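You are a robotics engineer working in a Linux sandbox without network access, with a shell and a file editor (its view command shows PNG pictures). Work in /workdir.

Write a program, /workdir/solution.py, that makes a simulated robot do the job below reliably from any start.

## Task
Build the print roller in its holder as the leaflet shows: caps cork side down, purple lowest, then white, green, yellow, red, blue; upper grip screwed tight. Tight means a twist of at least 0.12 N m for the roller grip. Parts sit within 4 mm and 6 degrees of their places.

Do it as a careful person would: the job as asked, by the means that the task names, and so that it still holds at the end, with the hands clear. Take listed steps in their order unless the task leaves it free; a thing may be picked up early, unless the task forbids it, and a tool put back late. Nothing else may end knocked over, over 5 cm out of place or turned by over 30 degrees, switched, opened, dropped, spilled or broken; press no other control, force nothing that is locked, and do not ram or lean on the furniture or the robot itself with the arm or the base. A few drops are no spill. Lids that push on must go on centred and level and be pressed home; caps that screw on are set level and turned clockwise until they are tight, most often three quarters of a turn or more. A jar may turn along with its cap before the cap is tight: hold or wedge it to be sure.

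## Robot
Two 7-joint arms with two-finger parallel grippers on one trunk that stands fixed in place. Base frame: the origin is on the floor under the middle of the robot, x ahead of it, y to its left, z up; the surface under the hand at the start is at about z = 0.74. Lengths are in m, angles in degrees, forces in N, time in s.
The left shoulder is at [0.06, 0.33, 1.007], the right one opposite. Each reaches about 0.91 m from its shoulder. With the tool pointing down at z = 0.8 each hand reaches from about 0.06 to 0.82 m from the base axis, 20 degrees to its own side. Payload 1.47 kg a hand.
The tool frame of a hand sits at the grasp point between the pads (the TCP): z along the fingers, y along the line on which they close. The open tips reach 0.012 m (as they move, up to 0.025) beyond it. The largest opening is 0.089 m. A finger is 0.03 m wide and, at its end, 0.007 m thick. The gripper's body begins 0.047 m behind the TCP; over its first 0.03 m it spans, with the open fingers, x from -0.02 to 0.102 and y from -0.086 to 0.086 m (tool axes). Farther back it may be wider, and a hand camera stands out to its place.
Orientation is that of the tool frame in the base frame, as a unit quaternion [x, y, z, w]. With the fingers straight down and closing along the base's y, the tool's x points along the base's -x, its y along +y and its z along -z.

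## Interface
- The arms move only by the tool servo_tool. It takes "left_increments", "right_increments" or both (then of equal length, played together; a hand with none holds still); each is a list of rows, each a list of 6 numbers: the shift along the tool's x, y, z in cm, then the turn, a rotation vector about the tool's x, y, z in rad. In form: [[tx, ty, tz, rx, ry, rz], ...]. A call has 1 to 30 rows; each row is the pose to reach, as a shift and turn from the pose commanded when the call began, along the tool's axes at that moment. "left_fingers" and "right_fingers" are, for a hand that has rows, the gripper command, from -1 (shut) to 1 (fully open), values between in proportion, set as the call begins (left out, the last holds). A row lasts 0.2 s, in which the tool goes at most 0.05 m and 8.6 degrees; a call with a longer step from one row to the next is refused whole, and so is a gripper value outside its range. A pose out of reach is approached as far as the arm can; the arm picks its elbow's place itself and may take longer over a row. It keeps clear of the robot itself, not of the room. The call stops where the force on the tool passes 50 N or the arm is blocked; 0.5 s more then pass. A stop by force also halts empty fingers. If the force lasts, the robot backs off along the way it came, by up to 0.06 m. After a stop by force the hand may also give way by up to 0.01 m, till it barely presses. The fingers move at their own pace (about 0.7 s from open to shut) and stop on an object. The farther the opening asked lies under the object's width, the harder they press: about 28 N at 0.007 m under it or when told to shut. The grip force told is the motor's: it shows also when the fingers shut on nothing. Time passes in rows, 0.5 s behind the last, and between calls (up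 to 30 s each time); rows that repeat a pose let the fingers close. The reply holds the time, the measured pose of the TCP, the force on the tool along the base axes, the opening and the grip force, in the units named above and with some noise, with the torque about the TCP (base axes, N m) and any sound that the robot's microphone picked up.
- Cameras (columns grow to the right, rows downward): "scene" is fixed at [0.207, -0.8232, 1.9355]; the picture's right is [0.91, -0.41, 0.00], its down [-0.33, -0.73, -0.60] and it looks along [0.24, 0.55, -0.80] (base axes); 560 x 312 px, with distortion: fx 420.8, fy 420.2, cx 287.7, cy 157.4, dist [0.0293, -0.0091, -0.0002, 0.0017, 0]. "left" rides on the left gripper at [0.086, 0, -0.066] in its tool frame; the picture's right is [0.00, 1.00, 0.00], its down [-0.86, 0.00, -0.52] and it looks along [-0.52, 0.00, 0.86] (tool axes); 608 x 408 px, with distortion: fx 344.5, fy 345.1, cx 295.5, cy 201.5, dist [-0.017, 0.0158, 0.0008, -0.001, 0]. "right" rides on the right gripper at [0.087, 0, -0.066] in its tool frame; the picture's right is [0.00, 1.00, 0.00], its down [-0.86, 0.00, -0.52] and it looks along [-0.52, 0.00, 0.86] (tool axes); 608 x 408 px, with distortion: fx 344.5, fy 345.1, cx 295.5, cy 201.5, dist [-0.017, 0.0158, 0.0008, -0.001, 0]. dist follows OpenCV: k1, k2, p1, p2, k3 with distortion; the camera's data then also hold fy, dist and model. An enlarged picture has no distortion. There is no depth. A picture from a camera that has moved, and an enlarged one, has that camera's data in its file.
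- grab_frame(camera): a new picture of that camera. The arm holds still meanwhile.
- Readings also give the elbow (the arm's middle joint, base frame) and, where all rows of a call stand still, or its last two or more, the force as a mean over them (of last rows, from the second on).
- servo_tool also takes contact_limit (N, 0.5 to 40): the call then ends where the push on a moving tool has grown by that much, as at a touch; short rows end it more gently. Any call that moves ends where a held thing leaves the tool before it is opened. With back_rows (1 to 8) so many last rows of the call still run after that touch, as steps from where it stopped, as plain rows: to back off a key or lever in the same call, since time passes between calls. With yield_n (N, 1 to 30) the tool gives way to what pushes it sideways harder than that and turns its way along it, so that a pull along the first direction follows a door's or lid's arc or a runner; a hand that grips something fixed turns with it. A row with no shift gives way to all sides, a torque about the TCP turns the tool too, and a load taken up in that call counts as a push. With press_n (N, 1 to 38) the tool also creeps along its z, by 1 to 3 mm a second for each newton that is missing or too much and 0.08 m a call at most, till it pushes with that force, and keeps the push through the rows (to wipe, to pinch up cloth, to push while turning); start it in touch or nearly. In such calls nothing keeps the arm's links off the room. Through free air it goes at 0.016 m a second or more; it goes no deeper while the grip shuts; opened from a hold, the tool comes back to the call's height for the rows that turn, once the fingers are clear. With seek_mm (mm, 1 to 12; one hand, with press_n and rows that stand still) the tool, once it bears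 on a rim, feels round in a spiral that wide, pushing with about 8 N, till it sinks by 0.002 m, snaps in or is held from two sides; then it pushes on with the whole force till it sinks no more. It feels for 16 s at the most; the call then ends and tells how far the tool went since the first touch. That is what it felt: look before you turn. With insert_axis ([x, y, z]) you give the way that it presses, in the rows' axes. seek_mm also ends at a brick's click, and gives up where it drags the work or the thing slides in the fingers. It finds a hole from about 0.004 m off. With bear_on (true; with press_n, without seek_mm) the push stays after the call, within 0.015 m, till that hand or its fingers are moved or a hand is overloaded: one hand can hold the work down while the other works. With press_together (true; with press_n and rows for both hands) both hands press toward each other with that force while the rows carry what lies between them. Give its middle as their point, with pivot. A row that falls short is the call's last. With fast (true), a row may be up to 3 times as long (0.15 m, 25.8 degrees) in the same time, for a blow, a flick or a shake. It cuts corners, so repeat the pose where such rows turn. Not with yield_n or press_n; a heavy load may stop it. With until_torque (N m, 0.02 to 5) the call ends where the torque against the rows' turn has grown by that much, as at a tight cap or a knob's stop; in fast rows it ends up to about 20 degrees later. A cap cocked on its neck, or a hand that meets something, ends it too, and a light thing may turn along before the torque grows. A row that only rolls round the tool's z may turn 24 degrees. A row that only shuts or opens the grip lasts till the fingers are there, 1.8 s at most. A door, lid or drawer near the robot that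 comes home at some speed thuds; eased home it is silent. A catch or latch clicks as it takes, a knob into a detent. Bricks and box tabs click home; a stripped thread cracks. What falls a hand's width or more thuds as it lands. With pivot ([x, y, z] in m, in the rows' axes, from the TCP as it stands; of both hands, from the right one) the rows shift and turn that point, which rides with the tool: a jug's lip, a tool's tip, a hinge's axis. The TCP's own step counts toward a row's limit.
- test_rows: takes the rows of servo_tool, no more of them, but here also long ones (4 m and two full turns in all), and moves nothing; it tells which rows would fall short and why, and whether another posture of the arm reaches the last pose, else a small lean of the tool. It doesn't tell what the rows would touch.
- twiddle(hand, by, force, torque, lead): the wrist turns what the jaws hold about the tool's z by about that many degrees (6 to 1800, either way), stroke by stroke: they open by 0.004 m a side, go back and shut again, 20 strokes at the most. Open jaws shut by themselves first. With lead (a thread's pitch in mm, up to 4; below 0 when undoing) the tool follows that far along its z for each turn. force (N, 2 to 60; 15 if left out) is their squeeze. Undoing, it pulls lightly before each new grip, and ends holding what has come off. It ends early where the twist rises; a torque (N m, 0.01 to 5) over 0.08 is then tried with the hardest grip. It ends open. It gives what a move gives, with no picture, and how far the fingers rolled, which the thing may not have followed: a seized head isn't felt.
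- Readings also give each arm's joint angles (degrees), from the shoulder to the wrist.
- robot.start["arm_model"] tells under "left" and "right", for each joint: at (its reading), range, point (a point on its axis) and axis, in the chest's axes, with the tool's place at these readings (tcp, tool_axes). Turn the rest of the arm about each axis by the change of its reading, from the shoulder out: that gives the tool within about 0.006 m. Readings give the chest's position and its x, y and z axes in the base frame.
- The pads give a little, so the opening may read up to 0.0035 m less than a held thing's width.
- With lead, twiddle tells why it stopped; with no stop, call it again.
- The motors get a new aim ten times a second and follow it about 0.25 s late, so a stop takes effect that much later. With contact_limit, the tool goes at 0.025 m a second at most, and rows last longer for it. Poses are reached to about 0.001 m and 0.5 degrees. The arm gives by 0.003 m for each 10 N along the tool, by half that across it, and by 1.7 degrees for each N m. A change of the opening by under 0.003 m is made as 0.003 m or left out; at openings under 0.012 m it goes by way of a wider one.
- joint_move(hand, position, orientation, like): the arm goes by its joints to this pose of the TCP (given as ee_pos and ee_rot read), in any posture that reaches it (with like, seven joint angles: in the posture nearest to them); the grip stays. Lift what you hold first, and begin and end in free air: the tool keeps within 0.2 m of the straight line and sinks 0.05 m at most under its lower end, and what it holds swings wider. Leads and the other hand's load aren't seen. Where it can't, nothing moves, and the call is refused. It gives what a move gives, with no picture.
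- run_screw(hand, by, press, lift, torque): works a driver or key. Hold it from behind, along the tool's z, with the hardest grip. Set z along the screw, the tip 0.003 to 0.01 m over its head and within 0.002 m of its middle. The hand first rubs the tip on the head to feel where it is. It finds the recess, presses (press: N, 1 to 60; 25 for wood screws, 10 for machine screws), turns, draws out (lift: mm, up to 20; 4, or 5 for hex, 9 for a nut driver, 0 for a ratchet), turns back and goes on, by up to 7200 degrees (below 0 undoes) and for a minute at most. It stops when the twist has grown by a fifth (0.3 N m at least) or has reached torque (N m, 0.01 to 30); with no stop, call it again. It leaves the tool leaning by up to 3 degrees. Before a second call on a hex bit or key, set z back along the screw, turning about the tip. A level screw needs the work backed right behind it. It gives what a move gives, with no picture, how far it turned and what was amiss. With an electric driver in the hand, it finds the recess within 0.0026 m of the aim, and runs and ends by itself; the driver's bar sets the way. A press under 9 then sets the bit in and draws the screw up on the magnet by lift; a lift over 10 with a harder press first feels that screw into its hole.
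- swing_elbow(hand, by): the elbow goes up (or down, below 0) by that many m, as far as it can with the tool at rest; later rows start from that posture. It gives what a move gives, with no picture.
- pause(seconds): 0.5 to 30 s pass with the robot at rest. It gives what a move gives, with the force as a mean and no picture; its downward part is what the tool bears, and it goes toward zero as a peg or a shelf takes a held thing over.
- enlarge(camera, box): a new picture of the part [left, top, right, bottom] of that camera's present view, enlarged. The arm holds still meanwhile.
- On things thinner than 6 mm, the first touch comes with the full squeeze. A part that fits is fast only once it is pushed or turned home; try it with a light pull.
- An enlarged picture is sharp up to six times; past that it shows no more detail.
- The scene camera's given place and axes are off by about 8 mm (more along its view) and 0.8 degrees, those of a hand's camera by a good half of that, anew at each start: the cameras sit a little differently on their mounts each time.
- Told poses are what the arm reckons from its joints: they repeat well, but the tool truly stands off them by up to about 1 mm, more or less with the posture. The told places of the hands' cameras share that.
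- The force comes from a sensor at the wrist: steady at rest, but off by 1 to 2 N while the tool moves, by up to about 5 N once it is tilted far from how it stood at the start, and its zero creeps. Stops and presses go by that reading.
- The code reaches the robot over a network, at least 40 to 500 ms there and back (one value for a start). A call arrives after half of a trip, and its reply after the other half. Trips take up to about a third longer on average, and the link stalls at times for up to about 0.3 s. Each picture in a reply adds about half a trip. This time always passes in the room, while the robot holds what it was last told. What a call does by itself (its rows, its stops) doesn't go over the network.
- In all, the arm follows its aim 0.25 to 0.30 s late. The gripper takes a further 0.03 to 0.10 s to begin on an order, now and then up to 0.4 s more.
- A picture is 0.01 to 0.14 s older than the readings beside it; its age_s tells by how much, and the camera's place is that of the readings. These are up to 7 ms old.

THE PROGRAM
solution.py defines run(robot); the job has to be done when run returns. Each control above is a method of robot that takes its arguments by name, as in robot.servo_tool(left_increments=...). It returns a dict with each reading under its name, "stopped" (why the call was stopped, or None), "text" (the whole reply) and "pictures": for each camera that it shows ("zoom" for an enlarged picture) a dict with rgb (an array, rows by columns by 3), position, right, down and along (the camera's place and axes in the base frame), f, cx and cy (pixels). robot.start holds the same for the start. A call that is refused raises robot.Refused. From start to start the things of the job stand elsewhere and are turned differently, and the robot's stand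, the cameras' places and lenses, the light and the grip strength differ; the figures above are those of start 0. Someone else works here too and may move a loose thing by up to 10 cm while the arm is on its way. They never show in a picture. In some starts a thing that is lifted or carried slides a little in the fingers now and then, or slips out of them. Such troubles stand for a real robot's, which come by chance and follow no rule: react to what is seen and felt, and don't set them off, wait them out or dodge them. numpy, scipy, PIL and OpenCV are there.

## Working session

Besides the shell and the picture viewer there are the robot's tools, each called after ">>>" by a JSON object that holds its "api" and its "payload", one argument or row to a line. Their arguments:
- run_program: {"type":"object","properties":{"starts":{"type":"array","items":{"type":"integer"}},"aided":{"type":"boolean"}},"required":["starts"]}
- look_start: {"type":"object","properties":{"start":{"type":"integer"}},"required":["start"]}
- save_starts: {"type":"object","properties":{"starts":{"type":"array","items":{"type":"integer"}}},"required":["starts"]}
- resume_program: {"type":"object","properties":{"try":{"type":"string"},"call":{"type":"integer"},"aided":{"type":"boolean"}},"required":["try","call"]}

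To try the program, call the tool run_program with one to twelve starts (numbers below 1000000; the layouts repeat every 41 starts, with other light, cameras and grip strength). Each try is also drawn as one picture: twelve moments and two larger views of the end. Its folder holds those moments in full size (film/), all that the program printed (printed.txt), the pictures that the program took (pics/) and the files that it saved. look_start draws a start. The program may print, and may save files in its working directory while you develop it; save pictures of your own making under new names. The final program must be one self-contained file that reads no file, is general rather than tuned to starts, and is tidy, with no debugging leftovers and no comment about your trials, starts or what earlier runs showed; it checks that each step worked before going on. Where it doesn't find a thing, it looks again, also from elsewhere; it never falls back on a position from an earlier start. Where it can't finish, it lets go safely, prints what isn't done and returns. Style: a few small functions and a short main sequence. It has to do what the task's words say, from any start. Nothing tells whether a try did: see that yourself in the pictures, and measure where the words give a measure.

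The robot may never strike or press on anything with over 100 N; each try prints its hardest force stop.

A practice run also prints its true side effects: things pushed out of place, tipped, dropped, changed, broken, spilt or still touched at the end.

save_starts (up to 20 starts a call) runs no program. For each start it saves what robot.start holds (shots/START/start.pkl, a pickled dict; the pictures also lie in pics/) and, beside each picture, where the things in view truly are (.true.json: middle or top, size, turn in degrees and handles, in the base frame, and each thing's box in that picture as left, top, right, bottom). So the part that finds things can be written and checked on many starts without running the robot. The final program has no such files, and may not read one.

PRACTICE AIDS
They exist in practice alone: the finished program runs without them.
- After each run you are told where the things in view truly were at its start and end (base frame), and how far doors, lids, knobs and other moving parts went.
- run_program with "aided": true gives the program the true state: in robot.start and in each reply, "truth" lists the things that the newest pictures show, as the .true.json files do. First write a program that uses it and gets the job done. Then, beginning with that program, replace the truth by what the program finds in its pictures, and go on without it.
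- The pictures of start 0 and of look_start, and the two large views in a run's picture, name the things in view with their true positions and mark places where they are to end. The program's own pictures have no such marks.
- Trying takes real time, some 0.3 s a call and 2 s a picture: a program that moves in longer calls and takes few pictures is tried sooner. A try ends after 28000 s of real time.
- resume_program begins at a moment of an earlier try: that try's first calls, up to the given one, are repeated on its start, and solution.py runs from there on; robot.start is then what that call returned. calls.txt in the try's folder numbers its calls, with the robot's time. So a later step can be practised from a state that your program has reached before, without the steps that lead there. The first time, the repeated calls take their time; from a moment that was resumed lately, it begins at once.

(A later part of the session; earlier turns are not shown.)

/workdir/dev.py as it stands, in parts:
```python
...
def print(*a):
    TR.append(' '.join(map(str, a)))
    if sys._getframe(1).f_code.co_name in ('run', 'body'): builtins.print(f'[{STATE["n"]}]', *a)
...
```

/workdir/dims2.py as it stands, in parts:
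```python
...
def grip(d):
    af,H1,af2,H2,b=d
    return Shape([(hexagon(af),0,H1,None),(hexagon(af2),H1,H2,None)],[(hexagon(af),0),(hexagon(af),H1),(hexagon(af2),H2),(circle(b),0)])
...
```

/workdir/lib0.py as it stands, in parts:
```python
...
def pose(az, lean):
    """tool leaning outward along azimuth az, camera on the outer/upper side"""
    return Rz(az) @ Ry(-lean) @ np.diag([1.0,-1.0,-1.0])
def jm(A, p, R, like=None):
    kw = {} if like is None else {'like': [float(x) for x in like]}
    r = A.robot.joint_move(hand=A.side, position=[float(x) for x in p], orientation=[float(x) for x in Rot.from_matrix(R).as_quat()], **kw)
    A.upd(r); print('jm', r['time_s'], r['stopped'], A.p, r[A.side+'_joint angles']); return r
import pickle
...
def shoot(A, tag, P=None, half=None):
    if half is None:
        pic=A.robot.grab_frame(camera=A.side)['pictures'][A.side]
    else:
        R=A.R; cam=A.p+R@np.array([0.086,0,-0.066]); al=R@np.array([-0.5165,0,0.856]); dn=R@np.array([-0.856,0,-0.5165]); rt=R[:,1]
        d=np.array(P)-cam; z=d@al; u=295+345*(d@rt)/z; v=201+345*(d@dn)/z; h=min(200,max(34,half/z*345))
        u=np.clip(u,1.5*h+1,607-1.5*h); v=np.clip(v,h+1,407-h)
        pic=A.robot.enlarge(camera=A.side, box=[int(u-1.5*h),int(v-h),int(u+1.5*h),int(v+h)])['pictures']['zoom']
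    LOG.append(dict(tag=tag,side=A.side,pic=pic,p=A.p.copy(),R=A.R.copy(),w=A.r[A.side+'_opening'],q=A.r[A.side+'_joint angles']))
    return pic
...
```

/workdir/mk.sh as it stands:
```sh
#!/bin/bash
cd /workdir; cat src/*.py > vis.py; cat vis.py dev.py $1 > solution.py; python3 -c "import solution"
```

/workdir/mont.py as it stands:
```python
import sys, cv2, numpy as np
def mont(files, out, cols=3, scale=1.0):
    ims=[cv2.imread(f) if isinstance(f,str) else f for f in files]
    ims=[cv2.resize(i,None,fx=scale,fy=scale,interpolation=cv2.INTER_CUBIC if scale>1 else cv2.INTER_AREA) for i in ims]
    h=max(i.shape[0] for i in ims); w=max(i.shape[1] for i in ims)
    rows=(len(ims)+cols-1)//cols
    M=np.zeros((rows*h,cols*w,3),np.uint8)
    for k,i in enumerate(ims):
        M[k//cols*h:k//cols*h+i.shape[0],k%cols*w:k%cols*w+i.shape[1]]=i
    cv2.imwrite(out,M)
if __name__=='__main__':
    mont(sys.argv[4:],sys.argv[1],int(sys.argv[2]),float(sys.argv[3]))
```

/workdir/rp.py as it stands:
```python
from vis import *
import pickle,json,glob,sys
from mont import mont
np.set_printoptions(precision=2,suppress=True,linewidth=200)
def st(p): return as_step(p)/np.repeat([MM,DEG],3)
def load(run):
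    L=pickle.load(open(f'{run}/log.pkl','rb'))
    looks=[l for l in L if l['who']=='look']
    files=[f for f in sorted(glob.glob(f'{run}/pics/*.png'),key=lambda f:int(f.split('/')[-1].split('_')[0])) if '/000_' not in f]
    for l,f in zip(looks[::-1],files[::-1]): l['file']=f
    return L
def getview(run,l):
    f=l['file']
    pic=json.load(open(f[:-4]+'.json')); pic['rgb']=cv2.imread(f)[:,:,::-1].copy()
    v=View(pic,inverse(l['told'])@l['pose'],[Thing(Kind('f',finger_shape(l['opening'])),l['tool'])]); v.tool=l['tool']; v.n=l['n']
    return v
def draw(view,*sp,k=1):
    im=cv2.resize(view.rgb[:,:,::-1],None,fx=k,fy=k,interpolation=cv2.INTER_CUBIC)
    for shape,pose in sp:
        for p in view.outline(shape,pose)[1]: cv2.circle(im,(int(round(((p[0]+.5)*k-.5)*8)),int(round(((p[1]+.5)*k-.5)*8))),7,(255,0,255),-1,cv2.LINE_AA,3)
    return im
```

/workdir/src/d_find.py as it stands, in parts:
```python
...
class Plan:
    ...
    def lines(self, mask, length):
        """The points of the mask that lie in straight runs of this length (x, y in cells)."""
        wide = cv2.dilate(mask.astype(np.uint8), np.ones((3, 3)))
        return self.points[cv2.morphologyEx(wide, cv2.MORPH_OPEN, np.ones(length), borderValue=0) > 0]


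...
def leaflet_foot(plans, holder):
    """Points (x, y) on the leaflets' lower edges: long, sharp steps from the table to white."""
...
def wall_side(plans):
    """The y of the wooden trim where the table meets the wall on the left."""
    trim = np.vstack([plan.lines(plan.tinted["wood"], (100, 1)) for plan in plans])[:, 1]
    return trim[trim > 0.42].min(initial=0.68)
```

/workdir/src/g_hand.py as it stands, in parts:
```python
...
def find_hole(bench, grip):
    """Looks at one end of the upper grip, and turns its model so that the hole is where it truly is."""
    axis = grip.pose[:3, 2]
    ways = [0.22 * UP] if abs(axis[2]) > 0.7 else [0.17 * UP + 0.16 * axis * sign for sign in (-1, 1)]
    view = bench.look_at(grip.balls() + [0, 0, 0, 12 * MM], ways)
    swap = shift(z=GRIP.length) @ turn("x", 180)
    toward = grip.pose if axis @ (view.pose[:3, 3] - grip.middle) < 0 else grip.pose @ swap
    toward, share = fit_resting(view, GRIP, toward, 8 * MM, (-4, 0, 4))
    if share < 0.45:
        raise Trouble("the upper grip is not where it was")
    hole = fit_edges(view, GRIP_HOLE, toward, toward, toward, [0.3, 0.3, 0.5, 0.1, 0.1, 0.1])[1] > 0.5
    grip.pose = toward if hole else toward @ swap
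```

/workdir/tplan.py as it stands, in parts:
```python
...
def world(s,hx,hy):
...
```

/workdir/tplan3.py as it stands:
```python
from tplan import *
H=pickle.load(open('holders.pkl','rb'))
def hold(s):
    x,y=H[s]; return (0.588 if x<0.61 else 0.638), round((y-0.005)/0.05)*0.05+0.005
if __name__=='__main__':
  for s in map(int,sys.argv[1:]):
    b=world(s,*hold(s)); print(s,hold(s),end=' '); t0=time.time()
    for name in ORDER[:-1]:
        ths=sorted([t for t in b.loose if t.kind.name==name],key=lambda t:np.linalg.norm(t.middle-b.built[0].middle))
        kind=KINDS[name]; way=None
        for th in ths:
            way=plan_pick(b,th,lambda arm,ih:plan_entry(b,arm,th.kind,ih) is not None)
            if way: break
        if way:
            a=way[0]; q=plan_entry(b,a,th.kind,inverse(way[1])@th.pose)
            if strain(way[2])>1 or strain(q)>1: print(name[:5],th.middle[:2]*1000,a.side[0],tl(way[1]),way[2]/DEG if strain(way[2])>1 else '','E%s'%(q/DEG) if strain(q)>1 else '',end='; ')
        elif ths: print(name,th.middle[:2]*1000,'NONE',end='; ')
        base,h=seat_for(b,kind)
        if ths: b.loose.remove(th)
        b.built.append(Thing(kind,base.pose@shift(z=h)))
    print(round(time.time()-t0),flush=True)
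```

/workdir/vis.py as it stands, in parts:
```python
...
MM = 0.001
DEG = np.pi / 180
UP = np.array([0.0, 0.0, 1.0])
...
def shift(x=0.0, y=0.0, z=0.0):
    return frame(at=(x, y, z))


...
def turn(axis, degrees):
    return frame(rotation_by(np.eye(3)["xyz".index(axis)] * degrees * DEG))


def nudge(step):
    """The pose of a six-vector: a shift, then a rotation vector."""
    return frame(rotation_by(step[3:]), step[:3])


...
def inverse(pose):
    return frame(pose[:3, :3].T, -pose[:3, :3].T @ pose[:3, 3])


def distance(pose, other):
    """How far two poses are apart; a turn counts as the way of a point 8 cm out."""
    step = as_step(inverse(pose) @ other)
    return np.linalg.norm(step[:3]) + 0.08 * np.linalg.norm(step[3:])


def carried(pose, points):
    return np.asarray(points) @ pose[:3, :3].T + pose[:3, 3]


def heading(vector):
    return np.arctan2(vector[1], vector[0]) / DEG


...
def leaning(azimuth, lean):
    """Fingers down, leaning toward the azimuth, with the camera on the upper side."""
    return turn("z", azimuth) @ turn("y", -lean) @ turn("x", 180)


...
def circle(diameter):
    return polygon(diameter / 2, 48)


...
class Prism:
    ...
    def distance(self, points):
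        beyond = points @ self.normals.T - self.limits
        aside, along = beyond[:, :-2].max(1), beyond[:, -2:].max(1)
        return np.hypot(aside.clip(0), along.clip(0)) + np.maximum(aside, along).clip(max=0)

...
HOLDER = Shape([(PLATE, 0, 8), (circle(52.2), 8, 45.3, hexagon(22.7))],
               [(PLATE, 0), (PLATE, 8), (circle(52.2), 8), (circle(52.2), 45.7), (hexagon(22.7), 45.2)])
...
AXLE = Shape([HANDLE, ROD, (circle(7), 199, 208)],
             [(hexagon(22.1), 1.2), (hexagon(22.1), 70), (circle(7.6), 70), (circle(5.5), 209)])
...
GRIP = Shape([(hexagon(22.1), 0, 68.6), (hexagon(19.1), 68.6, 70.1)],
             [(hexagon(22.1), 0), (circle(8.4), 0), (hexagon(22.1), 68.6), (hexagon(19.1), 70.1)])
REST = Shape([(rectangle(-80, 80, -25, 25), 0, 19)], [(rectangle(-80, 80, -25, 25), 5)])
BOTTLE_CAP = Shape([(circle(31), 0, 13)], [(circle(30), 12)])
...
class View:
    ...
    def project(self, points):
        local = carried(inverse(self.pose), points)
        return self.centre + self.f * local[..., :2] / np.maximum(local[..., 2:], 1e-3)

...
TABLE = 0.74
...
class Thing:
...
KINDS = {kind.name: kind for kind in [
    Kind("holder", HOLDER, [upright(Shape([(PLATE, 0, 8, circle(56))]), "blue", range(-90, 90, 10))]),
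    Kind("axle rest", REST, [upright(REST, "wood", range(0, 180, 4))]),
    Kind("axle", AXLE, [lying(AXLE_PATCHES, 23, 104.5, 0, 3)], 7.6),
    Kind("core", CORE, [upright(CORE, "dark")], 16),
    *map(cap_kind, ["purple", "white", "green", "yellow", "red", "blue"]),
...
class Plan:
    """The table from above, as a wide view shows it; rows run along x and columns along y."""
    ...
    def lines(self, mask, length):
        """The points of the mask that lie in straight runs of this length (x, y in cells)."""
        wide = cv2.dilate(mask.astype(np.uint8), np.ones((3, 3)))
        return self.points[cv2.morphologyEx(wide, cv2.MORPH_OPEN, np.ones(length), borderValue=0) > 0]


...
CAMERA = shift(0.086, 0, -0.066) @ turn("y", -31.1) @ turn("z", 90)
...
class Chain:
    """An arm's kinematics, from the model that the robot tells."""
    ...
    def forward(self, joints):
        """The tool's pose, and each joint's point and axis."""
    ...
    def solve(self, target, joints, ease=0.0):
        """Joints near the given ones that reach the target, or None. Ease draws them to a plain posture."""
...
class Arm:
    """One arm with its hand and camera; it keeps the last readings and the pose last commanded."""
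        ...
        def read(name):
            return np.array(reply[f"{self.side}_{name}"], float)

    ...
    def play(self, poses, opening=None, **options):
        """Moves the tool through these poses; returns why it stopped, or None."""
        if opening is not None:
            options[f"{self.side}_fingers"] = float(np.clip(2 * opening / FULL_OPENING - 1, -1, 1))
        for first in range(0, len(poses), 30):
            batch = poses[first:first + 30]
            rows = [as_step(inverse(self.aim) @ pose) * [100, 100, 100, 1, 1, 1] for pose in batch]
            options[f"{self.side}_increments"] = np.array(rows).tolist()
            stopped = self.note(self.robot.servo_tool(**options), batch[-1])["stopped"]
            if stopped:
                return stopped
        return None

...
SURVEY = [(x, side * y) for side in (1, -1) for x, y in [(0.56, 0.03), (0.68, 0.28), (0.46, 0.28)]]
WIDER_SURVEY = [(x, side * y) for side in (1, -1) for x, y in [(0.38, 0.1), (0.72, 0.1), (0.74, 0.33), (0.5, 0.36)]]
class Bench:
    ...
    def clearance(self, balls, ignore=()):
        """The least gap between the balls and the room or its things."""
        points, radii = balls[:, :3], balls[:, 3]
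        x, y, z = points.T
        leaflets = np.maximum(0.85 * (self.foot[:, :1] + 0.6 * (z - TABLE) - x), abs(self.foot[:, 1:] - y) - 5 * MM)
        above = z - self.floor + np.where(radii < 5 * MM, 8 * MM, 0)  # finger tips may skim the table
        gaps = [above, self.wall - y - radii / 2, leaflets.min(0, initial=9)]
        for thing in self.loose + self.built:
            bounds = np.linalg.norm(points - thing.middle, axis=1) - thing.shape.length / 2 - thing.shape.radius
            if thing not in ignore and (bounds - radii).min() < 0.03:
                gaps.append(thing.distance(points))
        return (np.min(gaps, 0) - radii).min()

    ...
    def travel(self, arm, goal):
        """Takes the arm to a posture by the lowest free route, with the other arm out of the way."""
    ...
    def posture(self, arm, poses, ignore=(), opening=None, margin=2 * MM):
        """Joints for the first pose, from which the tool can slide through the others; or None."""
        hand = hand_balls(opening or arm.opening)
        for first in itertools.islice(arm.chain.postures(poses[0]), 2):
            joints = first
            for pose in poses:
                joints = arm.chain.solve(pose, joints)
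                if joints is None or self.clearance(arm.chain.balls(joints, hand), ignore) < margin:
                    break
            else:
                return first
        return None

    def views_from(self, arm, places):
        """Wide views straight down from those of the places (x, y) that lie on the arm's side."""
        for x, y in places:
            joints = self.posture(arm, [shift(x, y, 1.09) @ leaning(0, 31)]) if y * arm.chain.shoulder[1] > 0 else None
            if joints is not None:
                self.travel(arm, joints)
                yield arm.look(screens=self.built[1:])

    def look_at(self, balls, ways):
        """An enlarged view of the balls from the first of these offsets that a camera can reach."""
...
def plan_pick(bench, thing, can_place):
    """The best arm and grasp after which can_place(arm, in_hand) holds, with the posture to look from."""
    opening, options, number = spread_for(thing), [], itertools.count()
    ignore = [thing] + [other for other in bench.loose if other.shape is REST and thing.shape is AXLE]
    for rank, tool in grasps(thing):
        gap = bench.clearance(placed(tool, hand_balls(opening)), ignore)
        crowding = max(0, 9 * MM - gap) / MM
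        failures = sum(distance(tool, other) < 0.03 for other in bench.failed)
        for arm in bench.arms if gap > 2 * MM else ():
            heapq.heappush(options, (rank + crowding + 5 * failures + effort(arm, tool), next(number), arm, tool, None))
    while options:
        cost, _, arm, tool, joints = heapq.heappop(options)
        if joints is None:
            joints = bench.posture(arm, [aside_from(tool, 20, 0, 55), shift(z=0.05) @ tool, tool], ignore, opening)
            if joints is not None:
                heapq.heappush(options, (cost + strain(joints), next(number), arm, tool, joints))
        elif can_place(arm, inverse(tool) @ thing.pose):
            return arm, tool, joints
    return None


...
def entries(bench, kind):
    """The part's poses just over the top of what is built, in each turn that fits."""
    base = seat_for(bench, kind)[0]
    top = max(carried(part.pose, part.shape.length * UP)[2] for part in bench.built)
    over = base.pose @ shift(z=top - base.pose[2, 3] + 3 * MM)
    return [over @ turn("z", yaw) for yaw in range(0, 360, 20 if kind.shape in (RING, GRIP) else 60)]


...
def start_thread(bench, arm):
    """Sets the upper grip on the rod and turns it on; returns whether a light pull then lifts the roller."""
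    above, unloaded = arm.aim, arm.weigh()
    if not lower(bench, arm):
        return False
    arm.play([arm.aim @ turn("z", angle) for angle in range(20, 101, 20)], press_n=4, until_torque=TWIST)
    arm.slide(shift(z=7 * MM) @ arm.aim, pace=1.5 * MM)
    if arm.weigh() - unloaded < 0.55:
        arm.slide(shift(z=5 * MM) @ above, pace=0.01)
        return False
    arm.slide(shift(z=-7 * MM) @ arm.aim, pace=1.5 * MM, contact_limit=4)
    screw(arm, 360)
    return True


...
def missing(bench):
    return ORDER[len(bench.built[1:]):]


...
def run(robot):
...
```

```bash
cd /workdir && cat > dry.py <<'EOF'
# kinematic dry run of the whole job: true poses instead of pictures
import vis, pickle, sys, time, types, random
from vis import *
from tplan3 import world, hold
np.set_printoptions(precision=0,suppress=True,linewidth=200)
class Fake:
    class Refused(Exception): pass
    def __init__(s,n):
        s.start=pickle.load(open(f'shots/{n}/start.pkl','rb')); s.w=world(n,*hold(n)); s.n=0; s.notes=[]
        s.ch={k:Chain(s.start,k) for k in('left','right')}; s.q={k:np.array(s.start[k+'_joint angles'])*DEG for k in s.ch}
        s.aim={k:s.ch[k].forward(s.q[k])[0] for k in s.ch}; s.op={k:0.089 for k in s.ch}
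    def reply(s,stopped=None):
        s.n+=1; r=dict(stopped=stopped)
        for k in s.ch:
            p=s.ch[k].forward(s.q[k])[0]
            r.update({k+'_ee_pos':p[:3,3],k+'_ee_rot':Rotation.from_matrix(p[:3,:3]).as_quat(),k+'_joint angles':s.q[k]/DEG,k+'_opening':s.op[k],k+'_ft_force':np.zeros(3),k+'_moment':np.zeros(3)})
        return r
    def pause(s,seconds): return s.reply()
    def twiddle(s,**k): return s.reply('twist')
    def joint_move(s,hand,position,orientation,like):
        s.q[hand]=np.array(like)*DEG; s.aim[hand]=s.ch[hand].forward(s.q[hand])[0]; return s.reply()
    def servo_tool(s,**kw):
        for k in s.ch:
            if k+'_fingers' in kw:
                w=(kw[k+'_fingers']+1)/2*0.089; s.op[k]=w+0.009 if w<s.op[k]-0.02 and w<0.035 else w
            A=s.aim[k]
            for row in kw.get(k+'_increments',[]):
                T=A@nudge(np.array(row)/[100,100,100,1,1,1]); q=s.ch[k].solve(T,s.q[k])
                if q is None: s.notes.append('short:'+sys._getframe(3).f_code.co_name)
                else: s.q[k]=q
                s.aim[k]=T
        return s.reply('torque' if 'until_torque' in kw else None)
dummy=types.SimpleNamespace(screens=[])
Arm.look=lambda s,*a,**k: types.SimpleNamespace(screens=[])
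def cal(bench,arm):
    next(bench.views_from(arm,SURVEY)); h=arm.robot.w.built[0]; top=carried(h.pose,HOLDER.length*UP); n=0
    for aside, lean in ((-45, 12), (45, 12), (35, 50), (0, 31), (-35, 50)):
        tool = leaning(heading(top - arm.chain.shoulder) + aside, lean)
        eye = top - (tool @ CAMERA)[:3, :3] @ [0, -0.03, 0.26]
        joints = bench.posture(arm, [shift(*eye - (tool @ CAMERA)[:3, 3]) @ tool])
        if joints is not None: bench.travel(arm,joints); n+=1
    if n<4: arm.robot.notes.append(f'cal {n}')
    bench.built=[h]
vis.calibrate=cal
def survey(b,names):
    w=b.arms[0].robot.w
    for places in (SURVEY+b.sought,WIDER_SURVEY):
        n=sum(1 for a in b.arms for v in b.views_from(a,places))
        if n<len(places): b.arms[0].robot.notes.append(f'views {n}/{len(places)}')
        b.floor,b.foot,b.wall=TABLE,w.foot,min(w.wall,0.68); b.loose=w.loose
    for name in set(names):
        for k in range(names.count(name)-sum(t.kind.name==name for t in b.loose)):
            b.loose.append(Thing(KINDS[name],shift(0.44,-0.42+0.07*k,TABLE)@KINDS[name].stances[0].pose))
Bench.survey=survey
vis.fit_resting=lambda v,shape,pose,*a:(pose,1.0)
def see_held(arm,view): arm.held.pose=arm.pose@arm.in_hand
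vis.see_held=see_held; vis.see_base=lambda *a:None
def rise_of(bench,part):
    ways = [turn("z", aside)[:3, :3] @ [-0.14, 0, 0.2] for aside in (0, -35, 35)]
    bench.look_at(part.balls(high=min(part.shape.length, 0.08)) + [0, 0, 0, 12 * MM], ways); return 0.001
vis.rise_of=rise_of
def find_hole(bench,grip):
    axis = grip.pose[:3, 2]
    bench.look_at(grip.balls() + [0, 0, 0, 12 * MM],[0.22 * UP] if abs(axis[2]) > 0.7 else [0.17 * UP + 0.16 * axis * sign for sign in (-1, 1)])
    if not hasattr(grip,'seen') and random.random()<.5: grip.pose=grip.pose@shift(z=GRIP.length) @ turn("x", 180)
    grip.seen=1
vis.find_hole=find_hole
def weigh(a): a.k=getattr(a,'k',0)+1; return a.k
Arm.weigh=weigh
if __name__=='__main__':
  for n in map(int,sys.argv[1:]):
    r=Fake(n); out=[]; vis.print=lambda s:out.append(s[:70]); t=time.time(); run(r)
    print(n,r.n,round(time.time()-t),sorted(set(r.notes)),[o for o in out[:3] if 'is built' not in o],'OK' if 'is built' in out[-1] else 'FAIL',flush=True)
EOF
cat > dry.sh <<'EOF'
#!/bin/bash
cd /workdir; export OMP_NUM_THREADS=1
python3 dry.py $(seq 0 2 29) > v/p1.txt 2>&1 & python3 dry.py $(seq 1 2 29) > v/p2.txt 2>&1; wait; sort -n v/p1.txt v/p2.txt
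EOF
chmod +x dry.sh; python3 dry.py 7
python3 - <<'EOF'
def sub(f,a,b):
    s=open(f).read(); assert s.count(a)==1,(f,a,s.count(a)); open(f,'w').write(s.replace(a,b))
F='/workdir/src/f_bench.py'
sub(F,"self.wall - y - radii / 2,","self.wall - y,")
sub(F,"""                if joints is None or self.clearance(arm.chain.balls(joints, hand), ignore) < margin:
                    break
""","""                if joints is None:
                    break
                balls = arm.chain.balls(joints, hand)
                if self.clearance(balls, ignore) < margin or (balls @ [0, 1, 0, 1.5]).max() > self.wall:
                    break
""")
EOF
./mk.sh; time ./dry.sh
```

```text
7 78 0 [] ['Setback: the left arm has no free way.', 'Setback: the left arm has no free way.', 'Setback: the left arm has no free way.'] FAIL
0 302 5 [] [] OK
1 311 5 [] [] OK
2 315 7 [] [] OK
3 309 6 [] [] OK
4 307 6 [] [] OK
5 309 5 [] [] OK
6 313 6 [] [] OK
7 307 6 [] [] OK
8 307 5 [] [] OK
9 327 9 [] [] OK
10 277 5 [] ['Setback: no camera gets a clear view.'] OK
11 278 5 [] ['Setback: no camera gets a clear view.'] OK
12 314 6 [] [] OK
13 308 7 [] [] OK
14 302 4 ['views 7/8'] [] OK
15 312 5 [] [] OK
16 321 8 [] [] OK
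17 315 6 [] [] OK
18 307 5 [] [] OK
19 272 5 [] ['Setback: no camera gets a clear view.'] OK
20 274 4 [] ['Setback: no camera gets a clear view.'] OK
21 313 7 [] [] OK
22 306 5 [] [] OK
23 323 8 [] [] OK
24 310 4 [] [] OK
25 305 6 [] [] OK
26 310 6 [] [] OK
27 305 6 [] [] OK
28 304 5 [] [] OK
29 322 7 [] [] OK
real	1m33.142s
user	2m55.772s
sys	0m0.125s
```

```bash
cd /workdir && python3 - <<'EOF'
def sub(f,a,b):
    s=open(f).read(); assert s.count(a)==1,(f,a,s.count(a)); open(f,'w').write(s.replace(a,b))
G='src/g_hand.py'
sub(G,'''    ways = [0.22 * UP] if abs(axis[2]) > 0.7 else [0.17 * UP + 0.16 * axis * sign for sign in (-1, 1)]
    view = bench.look_at(grip.balls() + [0, 0, 0, 12 * MM], ways)
''','''    ways = [0.17 * UP + 0.16 * carried(turn("z", end + aside), axis) for aside in (0, -25, 25, -45, 45) for end in (0, 180)]
    view = bench.look_at(grip.balls() + [0, 0, 0, 12 * MM], [0.22 * UP] if abs(axis[2]) > 0.7 else ways)
''')
sub('dry.py','''    bench.look_at(grip.balls() + [0, 0, 0, 12 * MM],[0.22 * UP] if abs(axis[2]) > 0.7 else [0.17 * UP + 0.16 * axis * sign for sign in (-1, 1)])
''','''    ways = [0.17 * UP + 0.16 * carried(turn("z", end + aside), axis) for aside in (0, -25, 25, -45, 45) for end in (0, 180)]
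    bench.look_at(grip.balls() + [0, 0, 0, 12 * MM], [0.22 * UP] if abs(axis[2]) > 0.7 else ways)
''')
sub('dry.py',"s.start=pickle.load(open(f'shots/{n}/start.pkl','rb')); s.w=world(n,*hold(n));","s.start=pickle.load(open(f'shots/{n%30}/start.pkl','rb')); s.w=world(n%30,*hold(n%30)); n>=30 and scatter(s.w,n);")
sub('dry.py',"class Fake:",'''def scatter(w,n):
    rng=np.random.default_rng(n); hx,hy=w.built[0].pose[:2,3]
    for t in w.loose:
        if t.shape in (AXLE,REST,BOTTLE_CAP): continue
        for _ in range(50):
            c=shift(*t.middle); a=rng.uniform(0,6.28); r=rng.uniform(0,0.1)
            new=Thing(t.kind,shift(r*np.cos(a),r*np.sin(a))@c@turn('z',rng.uniform(0,360))@inverse(c)@t.pose)
            pts=new.balls()[:,:3]
            if min(o.distance(pts).min() for o in w.loose+w.built if o is not t)>t.shape.radius+0.025 and pts[:,0].min()>0.33 and pts[:,1].max()<w.wall-0.07 and (pts[:,0].max()<hx+0.16 or (pts[:,1].min()>hy+0.24 and pts[:,0].max()<0.9)):
                t.pose=new.pose; break
class Fake:''')
sub('dry.py',"vis.print=lambda s:out.append(s[:70])","vis.print=lambda s:(out.append(s[:70]+where()),)")
sub('dry.py',"def weigh(a)","def where():\n    b=sys._getframe(2).f_locals.get('bench'); return f' @{missing(b)[:1]} {np.array(b.sought)*1000}'\ndef weigh(a)")
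sub('dry.py',"return 0.001\n","\n    return 0.001 if sys._getframe(2).f_code.co_name!='take_stock' else None\n")
sub('dry.py',"[o for o in out[:3] if","[o for o in out[:1] if")
EOF
./mk.sh; export OMP_NUM_THREADS=1; (timeout 560 python3 dry.py 10 11 $(seq 30 2 109) > v/p1.txt 2>&1 & timeout 560 python3 dry.py 19 20 $(seq 31 2 109) > v/p2.txt 2>&1; wait); cat v/p1.txt v/p2.txt | wc -l; sort -n v/p1.txt v/p2.txt | grep -v "\[\] \[\] OK"
```

```text
84
44 303 5 ['views 7/8'] [] OK
66 339 10 [] ["Setback: the left arm has no free way. @['upper grip'] [[565. -98.]]"] OK
74 300 5 ['views 7/8'] [] OK
86 309 6 ['short:let_go'] [] OK
104 324 9 ['views 7/8'] [] OK
```

```bash
cd /workdir && cat > t8.py <<'EOF'
from dry import *
import traceback
old=Bench.travel
def tr(b,arm,goal):
    try: old(b,arm,goal)
    except Trouble:
        print([f.name for f in traceback.extract_stack()[-4:-1]],arm.joints/DEG,goal/DEG,arm.pose[:3,3]*1000,arm.chain.forward(goal)[0][:3,3]*1000,b.clearance(arm.balls(arm.joints))*1000,b.clearance(arm.balls(goal))*1000,b.wall); raise
Bench.travel=tr
run(Fake(int(sys.argv[1])))
EOF
python3 t8.py 66
```

```text
['take', 'find_hole', 'look_at'] [ 25. -28.  11. 153.  -8.  10.  17.] [  8.  40.  -0. 126. -72. -53.  15.] [ 435.   62. 1033.] [508.  40. 813.] 179.11404081545535 21.543185694374248 0.6150000000000001
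Setback: the left arm has no free way.
Setback: the hands have no way to the upper grip.
Setback: the hands have no way to the upper grip.
Setback: the hands have no way to the upper grip.
Setback: the hands have no way to the upper grip.
Setback: the hands have no way to the upper grip.
Setback: the hands have no way to the upper grip.
Setback: the hands have no way to the upper grip.
Setback: the hands have no way to the upper grip.
Setback: the hands have no way to the upper grip.
Setback: the hands have no way to the upper grip.
Setback: the hands have no way to the upper grip.
Not done: putting the upper grip on, tightening the upper grip.
```

>>> {"api": "run_program", "payload": {
  "starts": [7,8]
}}

```text
start 7: the program ran to its end; ended at 950 s after 497 calls; force stops 0; side effects: none; picture: runs/025_start7/film.png
truly, at the start (base frame, m): roller axle middle [0.632, 0.083, 0.763], turned 161.0 degrees; roller core middle [0.71, -0.091, 0.804], turned -116.0 degrees; violet print cap middle [0.612, -0.415, 0.746], turned 113.0 degrees; cork ring middle [0.677, -0.03, 0.744], turned 105.0 degrees; white print cap middle [0.448, 0.355, 0.746], turned -155.0 degrees; cork ring middle [0.447, 0.136, 0.744], turned 163.0 degrees; green print cap middle [0.528, -0.297, 0.746], turned -127.0 degrees; cork ring middle [0.529, -0.163, 0.744], turned 92.0 degrees; yellow print cap middle [0.868, 0.259, 0.746], turned -143.0 degrees; cork ring middle [0.711, 0.297, 0.744], turned 14.0 degrees; red print cap middle [0.71, 0.192, 0.746], turned 85.0 degrees; cork ring middle [0.489, 0.076, 0.744], turned 166.0 degrees; blue print cap middle [0.623, -0.212, 0.746], turned -165.0 degrees; end disc middle [0.494, 0.262, 0.744], turned 175.0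 degrees; roller grip middle [0.632, -0.296, 0.751], turned 108.0 degrees; axle rest middle [0.613, 0.089, 0.749], turned -109.0 degrees
truly, at the end (base frame, m): roller axle middle [0.589, -0.045, 0.853], turned -30.0 degrees; roller core middle [0.589, -0.044, 0.882], turned -152.0 degrees; violet print cap middle [0.589, -0.045, 0.832], turned 150.0 degrees; cork ring middle [0.589, -0.044, 0.842], turned 21.0 degrees; white print cap middle [0.589, -0.045, 0.852], turned 149.0 degrees; green print cap middle [0.589, -0.045, 0.872], turned -92.0 degrees; cork ring middle [0.589, -0.044, 0.862], turned 99.0 degrees; yellow print cap middle [0.868, 0.259, 0.746], turned -143.0 degrees; cork ring middle [0.711, 0.297, 0.744], turned 14.0 degrees; red print cap middle [0.71, 0.192, 0.746], turned 85.0 degrees; cork ring middle [0.588, -0.044, 0.882], turned 143.0 degrees; blue print cap middle [0.623, -0.212, 0.746], turned -165.0 degrees; end disc middle [0.494, 0.262, 0.744], turned 175.0 degrees; roller grip middle [0.632, -0.296, 0.751], turned 108.0 degrees
[187] Setback: the cork ring is not in the fingers.
[270] Setback: the hands have no way to the yellow cap.
[292] Setback: the hands have no way to the yellow cap.
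[314] Setback: the hands have no way to the yellow cap.
[336] Setback: the hands have no way to the yellow cap.
[358] Setback: the hands have no way to the yellow cap.
[380] Setback: the hands have no way to the yellow cap.
[402] Setback: the hands have no way to the yellow cap.
[424] Setback: the hands have no way to the yellow cap.
[446] Setback: the hands have no way to the yellow cap.
[468] Setback: the hands have no way to the yellow cap.
[490] Setback: the hands have no way to the yellow cap.
[496] Not done: putting the yellow cap on, putting the cork ring on, putting the red cap on, putting the cork ring on, putting the blue cap on, putting the end disc on, putting the upper grip on, tightening the upper grip.

start 8: the program ran to its end; ended at 829 s after 442 calls; force stops 0; side effects: none; picture: runs/025_start8/film.png
truly, at the start (base frame, m): roller axle middle [0.635, 0.305, 0.763], turned 179.0 degrees; roller core middle [0.673, -0.105, 0.804], turned -66.0 degrees; violet print cap middle [0.697, 0.154, 0.746], turned -1.0 degrees; cork ring middle [0.699, 0.027, 0.744], turned 89.0 degrees; white print cap middle [0.488, 0.328, 0.746], turned 151.0 degrees; cork ring middle [0.48, 0.25, 0.744], turned 25.0 degrees; green print cap middle [0.529, -0.175, 0.746], turned 157.0 degrees; cork ring middle [0.533, -0.032, 0.744], turned -117.0 degrees; yellow print cap middle [0.856, 0.517, 0.746], turned 54.0 degrees; cork ring middle [0.725, 0.218, 0.744], turned -132.0 degrees; red print cap middle [0.63, 0.432, 0.746], turned -91.0 degrees; cork ring middle [0.73, -0.156, 0.744], turned 175.0 degrees; blue print cap middle [0.61, 0.042, 0.746], turned -123.0 degrees; end disc middle [0.691, 0.5, 0.744], turned 67.0 degrees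; roller grip middle [0.674, -0.266, 0.751], turned 51.0 degrees; axle rest middle [0.616, 0.305, 0.749], turned -91.0 degrees
truly, at the end (base frame, m): roller axle middle [0.589, 0.155, 0.853], turned -34.0 degrees; roller core middle [0.589, 0.155, 0.882], turned -35.0 degrees; violet print cap middle [0.589, 0.156, 0.832], turned 85.0 degrees; white print cap middle [0.589, 0.156, 0.852], turned 145.0 degrees; green print cap middle [0.589, 0.155, 0.871], turned -155.0 degrees; cork ring middle [0.589, 0.155, 0.901], turned -104.0 degrees; yellow print cap middle [0.589, 0.155, 0.891], turned 21.0 degrees; red print cap middle [0.589, 0.155, 0.911], turned -155.0 degrees; blue print cap middle [0.589, 0.155, 0.931], turned -95.0 degrees; end disc middle [0.589, 0.155, 0.941], turned 25.0 degrees; roller grip middle [0.589, 0.155, 0.982], turned -114.0 degrees; white bottle cap middle [0.559, -0.369, 0.746], turned 77.0 degrees; violet bottle cap middle [0.531, -0.434, 0.746], turned -21.0 degrees; axle rest middle [0.616, 0.305, 0.749], turned -91.0 degrees; yellow bottle cap middle [0.594, -0.435, 0.746], turned -99.0 degrees; white bottle cap middle [0.623, -0.37, 0.746], turned -132.0 degrees
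[266] Setback: the red cap is not in the fingers.
[440] The roller is built and its upper grip is tight.
```

```bash
cd /workdir && grep -n -B9 -A7 -m1 "Setback" runs/025_start7/trace.txt | cut -c1-330; echo; grep -n -B8 -A7 -m1 "Setback" runs/025_start8/trace.txt | cut -c1-330; echo; grep -o "foot.*" runs/025_start7/trace.txt | head -3; tail -32 runs/025_start8/trace.txt | cut -c1-200 | grep -v "fit find"
```

```text
57-lower [173-175] t=324 cpu=0.0 (True, array([-1.1, -0.8, -0.3]))
58-   fit rise_of #179 share 0.21 [-0.6 -0.  -0.3 -0.  -0.4  0.5]
59-   fit rise_of #179 share 0.63 [ 0.  -0.6  1.2  0.   0.2  0.1]
60-rise_of [177-179] t=330 cpu=0.2 ('white cap', np.float64(1.2))
61-== cork ring at call 179
62-plan_pick [179-179] t=330 cpu=0.1 ('cork ring', ('right', 'az 15 lean 40', array([ 23.2,  11.6,   2.6, 156. ,  15.7, -28.1,  -6. ])))
63-   fit pick #183 share 0.90 [ 0.2  0.1  0.4 -0.  -0.   0. ]
64-  ! 187 servo_tool stopped in row 5 (right hand): the held thing left the tool; the commanded pose is now the []
65-pick [179-187] RAISED Trouble('the cork ring is not in the fingers')
66:Setback: the cork ring is not in the fingers.
67-   fit rise_of #193 share 0.67 [ 0.   0.5  0.2 -0.3  0.2  0.3]
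68-   fit rise_of #193 share 0.14 [ 1.2  2.   2.4 -0.5  0.4  0.5]
69-rise_of [191-193] t=351 cpu=0.1 ('cork ring', None)
70-Bench.survey [193-209] t=371 cpu=15.4 axle r(0.611,0.091|0.91) green (0.527,-0.297|0.79) yellow(0.868,0.258|0.55) red ca(0.709,0.192|0.80) blue c(0.622,-0.213|0.86) cork r(0.528,-0.163|0.92) cork r(0.710,0.298|0.89) cork r(0.488,0.077|0.83) cork r(0.446,0.137|0.64) end di(0.494,0.262|0.63) upper (0.632,-0.298|0.71) foot [ 740
71-== cork ring at call 209
72-plan_pick [209-209] t=371 cpu=0.2 ('cork ring', ('left', 'az -45 lean 40', array([ 49.7,  32.7,  -2.9, 117.9,   1.3, -10.5,   1.4])))
73-   fit pick #214 share 0.95 [-0.3 -0.1  0.5 -0.  -0.   0.2]

112-lower [252-254] t=439 cpu=0.0 (True, array([ 0.9, -1.2, -1.9]))
113-   fit rise_of #258 share 0.64 [ 0.6 -0.   0.4  0.2 -0.2  0.3]
114-   fit rise_of #258 share 0.99 [ 0.8 -0.7  0.7 -0.1 -0.  -1.1]
115-rise_of [256-258] t=445 cpu=0.1 ('cork ring', np.float64(0.7))
116-== red cap at call 258
117-plan_pick [258-258] t=445 cpu=0.1 ('red cap', ('left', 'az 15 lean 40', array([  0.5,  21.1,  -6.6, 139.6,  11.9, -20.4,  -2.5])))
118-   fit pick #262 share 0.86 [ 0.2 -0.  -0.  -0.  -0.  -0.7]
119-pick [258-266] RAISED Trouble('the red cap is not in the fingers')
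120:Setback: the red cap is not in the fingers.
121-   fit rise_of #272 share 0.97 [ 0.   0.2 -0.5  0.1  0.1  0.1]
122-   fit rise_of #272 share 0.59 [-2.  -0.7 -4.4  0.  -0.5  3.6]
123-rise_of [270-272] t=466 cpu=0.2 ('red cap', None)
124-Bench.survey [272-287] t=488 cpu=15.7 axle r(0.622,0.298|0.82) red ca(0.709,0.430|0.83) blue c(0.611,0.043|0.85) cork r(0.731,-0.155|0.81) end di(0.692,0.499|0.64) upper (0.674,-0.266|0.94) foot [ 790. -660.] [810. 370.] wall 0.680
125-== red cap at call 287
126-plan_pick [287-287] t=488 cpu=0.1 ('red cap', ('left', 'az 15 lean 40', array([  5. ,  30.5, -11.9, 123. ,   7.2, -12.4,   4.2])))
127-   fit pick #291 share 0.75 [-0.1  0.1 -0.   0.  -0.   2.4]

foot [ 740. -250.] [750. 270.] wall 0.520
foot [ 740. -250.] [750. 270.] wall 0.520
foot [ 740. -250.] [750. 270.] wall 0.520
plan_pick [375-375] t=637 cpu=0.8 ('upper grip', ('right', 'az -129 lean -25', array([ 12.2,  56.6,  -0.5,  54.2, -15.2,  89. , -36.7])))
   fit pick #380 share 0.97 [ 0.   0.3  0.7 -0.1  0.1  0. ]
pick [375-384] t=652 cpu=0.2 (array([ 674.8, -265.1,  751.3]), 'opening 25.4')
   fit see_held #388 share 0.98 [ 0.1 -0.  -0.3  0.1  0.2 -0.2]
  ! 390 servo_tool stopped in row 9 (right hand): the force on the tool changed by as much as was asked; the  []
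set_down [384-392] t=666 cpu=0.2 [520.  -60.  775.1]
find_hole [392-394] t=669 cpu=0.1 -13.986925011947513
plan_pick [394-394] t=669 cpu=0.0 ('upper grip', ('left', 'az -60 lean 0', array([ 32.8,  30.6,   8. ,  98.5,  -5.2,  51.3, -16.6])))
   fit pick #398 share 0.93 [ 0.4 -0.3  0.4 -0.1 -0.  -0. ]
pick [394-402] t=682 cpu=0.2 (array([521.4, -60.2, 775.2]), 'opening 21.8')
   fit see_held #406 share 0.82 [-0.4  0.6 -0.2  0.3  0.  -0.3]
   fit see_base #406 share 0.42 [ 0.3 -0.1  0.   0.2  0.6 -0. ]
line_up [402-408] t=688 cpu=0.2 ('az -21 lean -1', array([14.3, 17.1,  4.6, 90.1, -1.4, 73.5, -0.8]), array([0.2, 0.2, 0.7, 0.1, 0.1, 0.2]))
Arm.weigh [408-409] t=690 cpu=0.0 -0.1
lower [409-411] t=692 cpu=0.0 (True, array([ 0. , -0.2,  4.9]))
Arm.weigh [413-414] t=697 cpu=0.0 1.4
screw [415-417] t=729 cpu=0.1 (False, array([591.2, 156.4, 988.7]), np.float64(19.3))
start_thread [408-417] t=729 cpu=0.1 True
   fit rise_of #421 share 0.65 [-0.  -0.9 -0.5  0.1  0.   0.4]
   fit rise_of #421 share 0.94 [-1.5 -0.5  0.2 -0.2 -0.4  0.5]
rise_of [419-421] t=734 cpu=0.2 ('upper grip', np.float64(3.2))
screw [424-426] t=787 cpu=0.1 (False, array([588.8, 154. , 986.5]), np.float64(20.2))
  ! 427 twiddle the twist at the wrist rose to the torque asked for []
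screw [426-428] t=813 cpu=0.1 (True, array([588.8, 154. , 985. ]), np.float64(-15.6))
  ! 430 servo_tool stopped in row 5 (left hand): the torque grew by the amount asked; the commanded pose is n []
   fit rise_of #434 share 0.68 [-0.2 -1.  -0.8  0.1 -0.1 -0.4]
   fit rise_of #434 share 0.89 [-0.3 -0.1 -3.6  0.  -0.1 -0.3]
rise_of [432-434] t=820 cpu=0.2 ('upper grip', np.float64(-0.4))
tighten [421-434] t=820 cpu=0.5 
The roller is built and its upper grip is tight.
```

View /workdir/runs/025_start7/film.png

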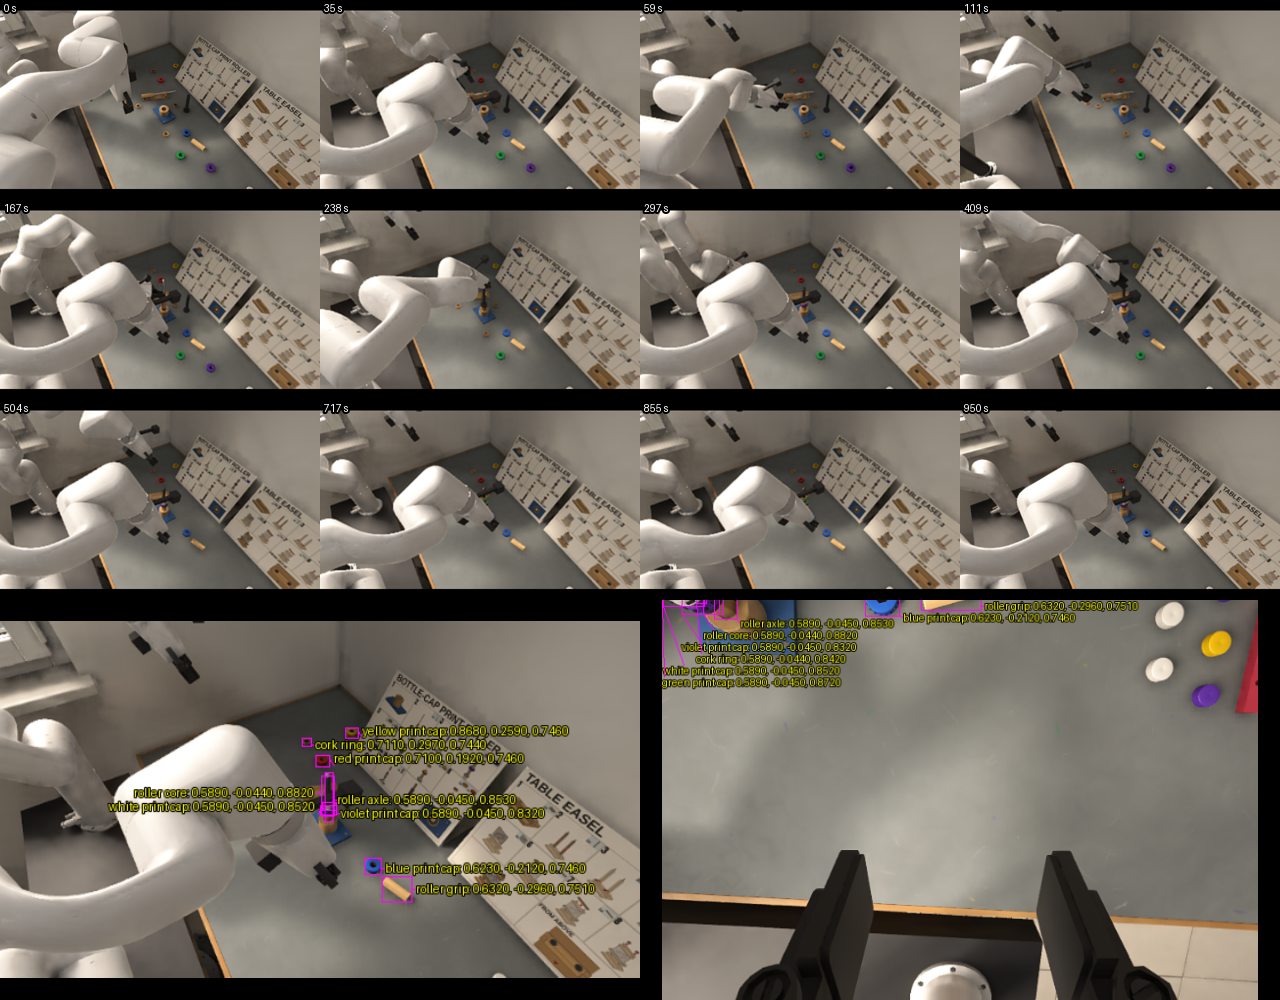

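```bash
cd /workdir && cat > t9.py <<'EOF'
from rp import *
def first_survey(run):
    L=load(run); S=[l for l in L if l['who']=='state'][0]
    looks=[l for l in L if l['who']=='look' and not l['zoom'] and l['n']<=S['n']]
    last=max(l['n'] for l in L if l['who']=='look' and l['zoom'] and l['n']<S['n'])
    return [Plan(getview(run,l)) for l in looks if l['n']>last],Thing(KINDS['holder'],np.array(S['built'][0][1]))
if __name__=='__main__':
  plans,h=first_survey(sys.argv[1]); ims=[]
  for plan in plans:
    P=plan.lines(np.roll(plan.grey, -2, 0) > 1.3 * np.roll(plan.grey, 2, 0).clip(np.median(plan.grey)), (1, 30))
    im=plan.view.rgb[:,:,::-1].copy()
    for p in plan.view.project(P): cv2.circle(im,(int(p[0]),int(p[1])),1,(255,0,255),-1)
    ims.append(im)
  cv2.imwrite('v/a.png',cv2.resize(np.vstack([np.hstack(ims[:3]),np.hstack(ims[3:6])]),None,fx=.75,fy=.75,interpolation=cv2.INTER_AREA))
EOF
python3 t9.py runs/025_start7
```

```text
(no output)
```

View /workdir/v/a.png

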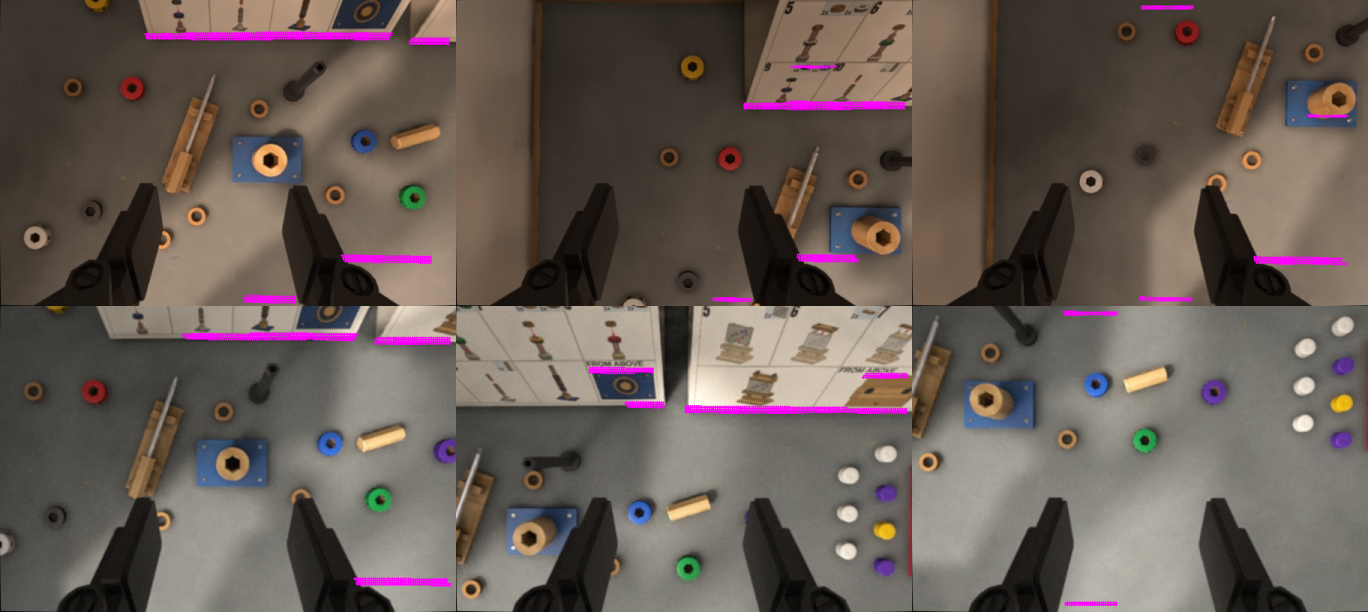

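```bash
cd /workdir && python3 - <<'EOF'
def sub(f,a,b):
    s=open(f).read(); assert s.count(a)==1,(f,a,s.count(a)); open(f,'w').write(s.replace(a,b))
D='src/d_find.py'
sub(D,'''        wide = cv2.dilate(mask.astype(np.uint8), np.ones((3, 3)))
''','''        inner = cv2.erode(self.shown.astype(np.uint8), np.ones((7, 7)), borderValue=0)
        wide = cv2.dilate(inner * (mask > 0), np.ones((3, 3)))
''')
sub(D,"clip(np.median(plan.grey)), (1, 30))","clip(np.median(plan.grey)), (1, 40))")
EOF
./mk.sh; cat > t10.py <<'EOF'
from t9 import *
for run in sorted(sum([glob.glob(f'runs/{a}_*') for a in sys.argv[1:]],[])):
    plans,h=first_survey(run); f=leaflet_foot(plans,h)-h.pose[:2,3]; ys=np.unique(f[:,1].round(2)); gaps=[(a,b) for a,b in zip(ys,ys[1:]) if b-a>0.025]
    print(run,h.pose[:2,3],f.min(0),f.max(0),np.array(gaps).ravel(),'wall %.3f'%(wall_side(plans)-h.pose[1,3]))
EOF
python3 t10.py 022 025
```

```text
runs/022_start0 [0.64 0.01] [ 0.18 -0.67] [0.21 0.28] [-0.25 -0.15] wall 0.564
runs/022_start1 [0.59 0.05] [ 0.2  -0.67] [0.22 0.22] [-0.24 -0.21] wall 0.561
runs/022_start3 [ 0.59 -0.04] [ 0.2  -0.55] [0.22 0.19] [] wall 0.564
runs/022_start4 [0.64 0.01] [ 0.19 -0.67] [0.22 0.19] [] wall 0.563
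runs/022_start5 [0.59 0.06] [ 0.2  -0.68] [0.22 0.21] [-0.25 -0.22] wall 0.565
runs/022_start6 [0.59 0.06] [ 0.2  -0.68] [0.22 0.21] [-0.25 -0.22] wall 0.562
runs/022_start7 [ 0.59 -0.04] [ 0.2  -0.62] [0.22 0.21] [-0.25 -0.22] wall 0.565
runs/022_start8 [0.59 0.16] [ 0.2  -0.82] [0.22 0.21] [-0.71 -0.68 -0.25 -0.22] wall 0.525
runs/025_start7 [ 0.59 -0.04] [ 0.2  -0.68] [0.22 0.21] [-0.25 -0.22] wall 0.567
runs/025_start8 [0.59 0.16] [ 0.2  -0.82] [0.22 0.21] [-0.72 -0.68 -0.25 -0.22] wall 0.524
```

```bash
cd /workdir && sed -i 's/(1, 30))/(1, 40))/' t9.py && python3 t9.py runs/022_start0
```

```text
(no output)
```

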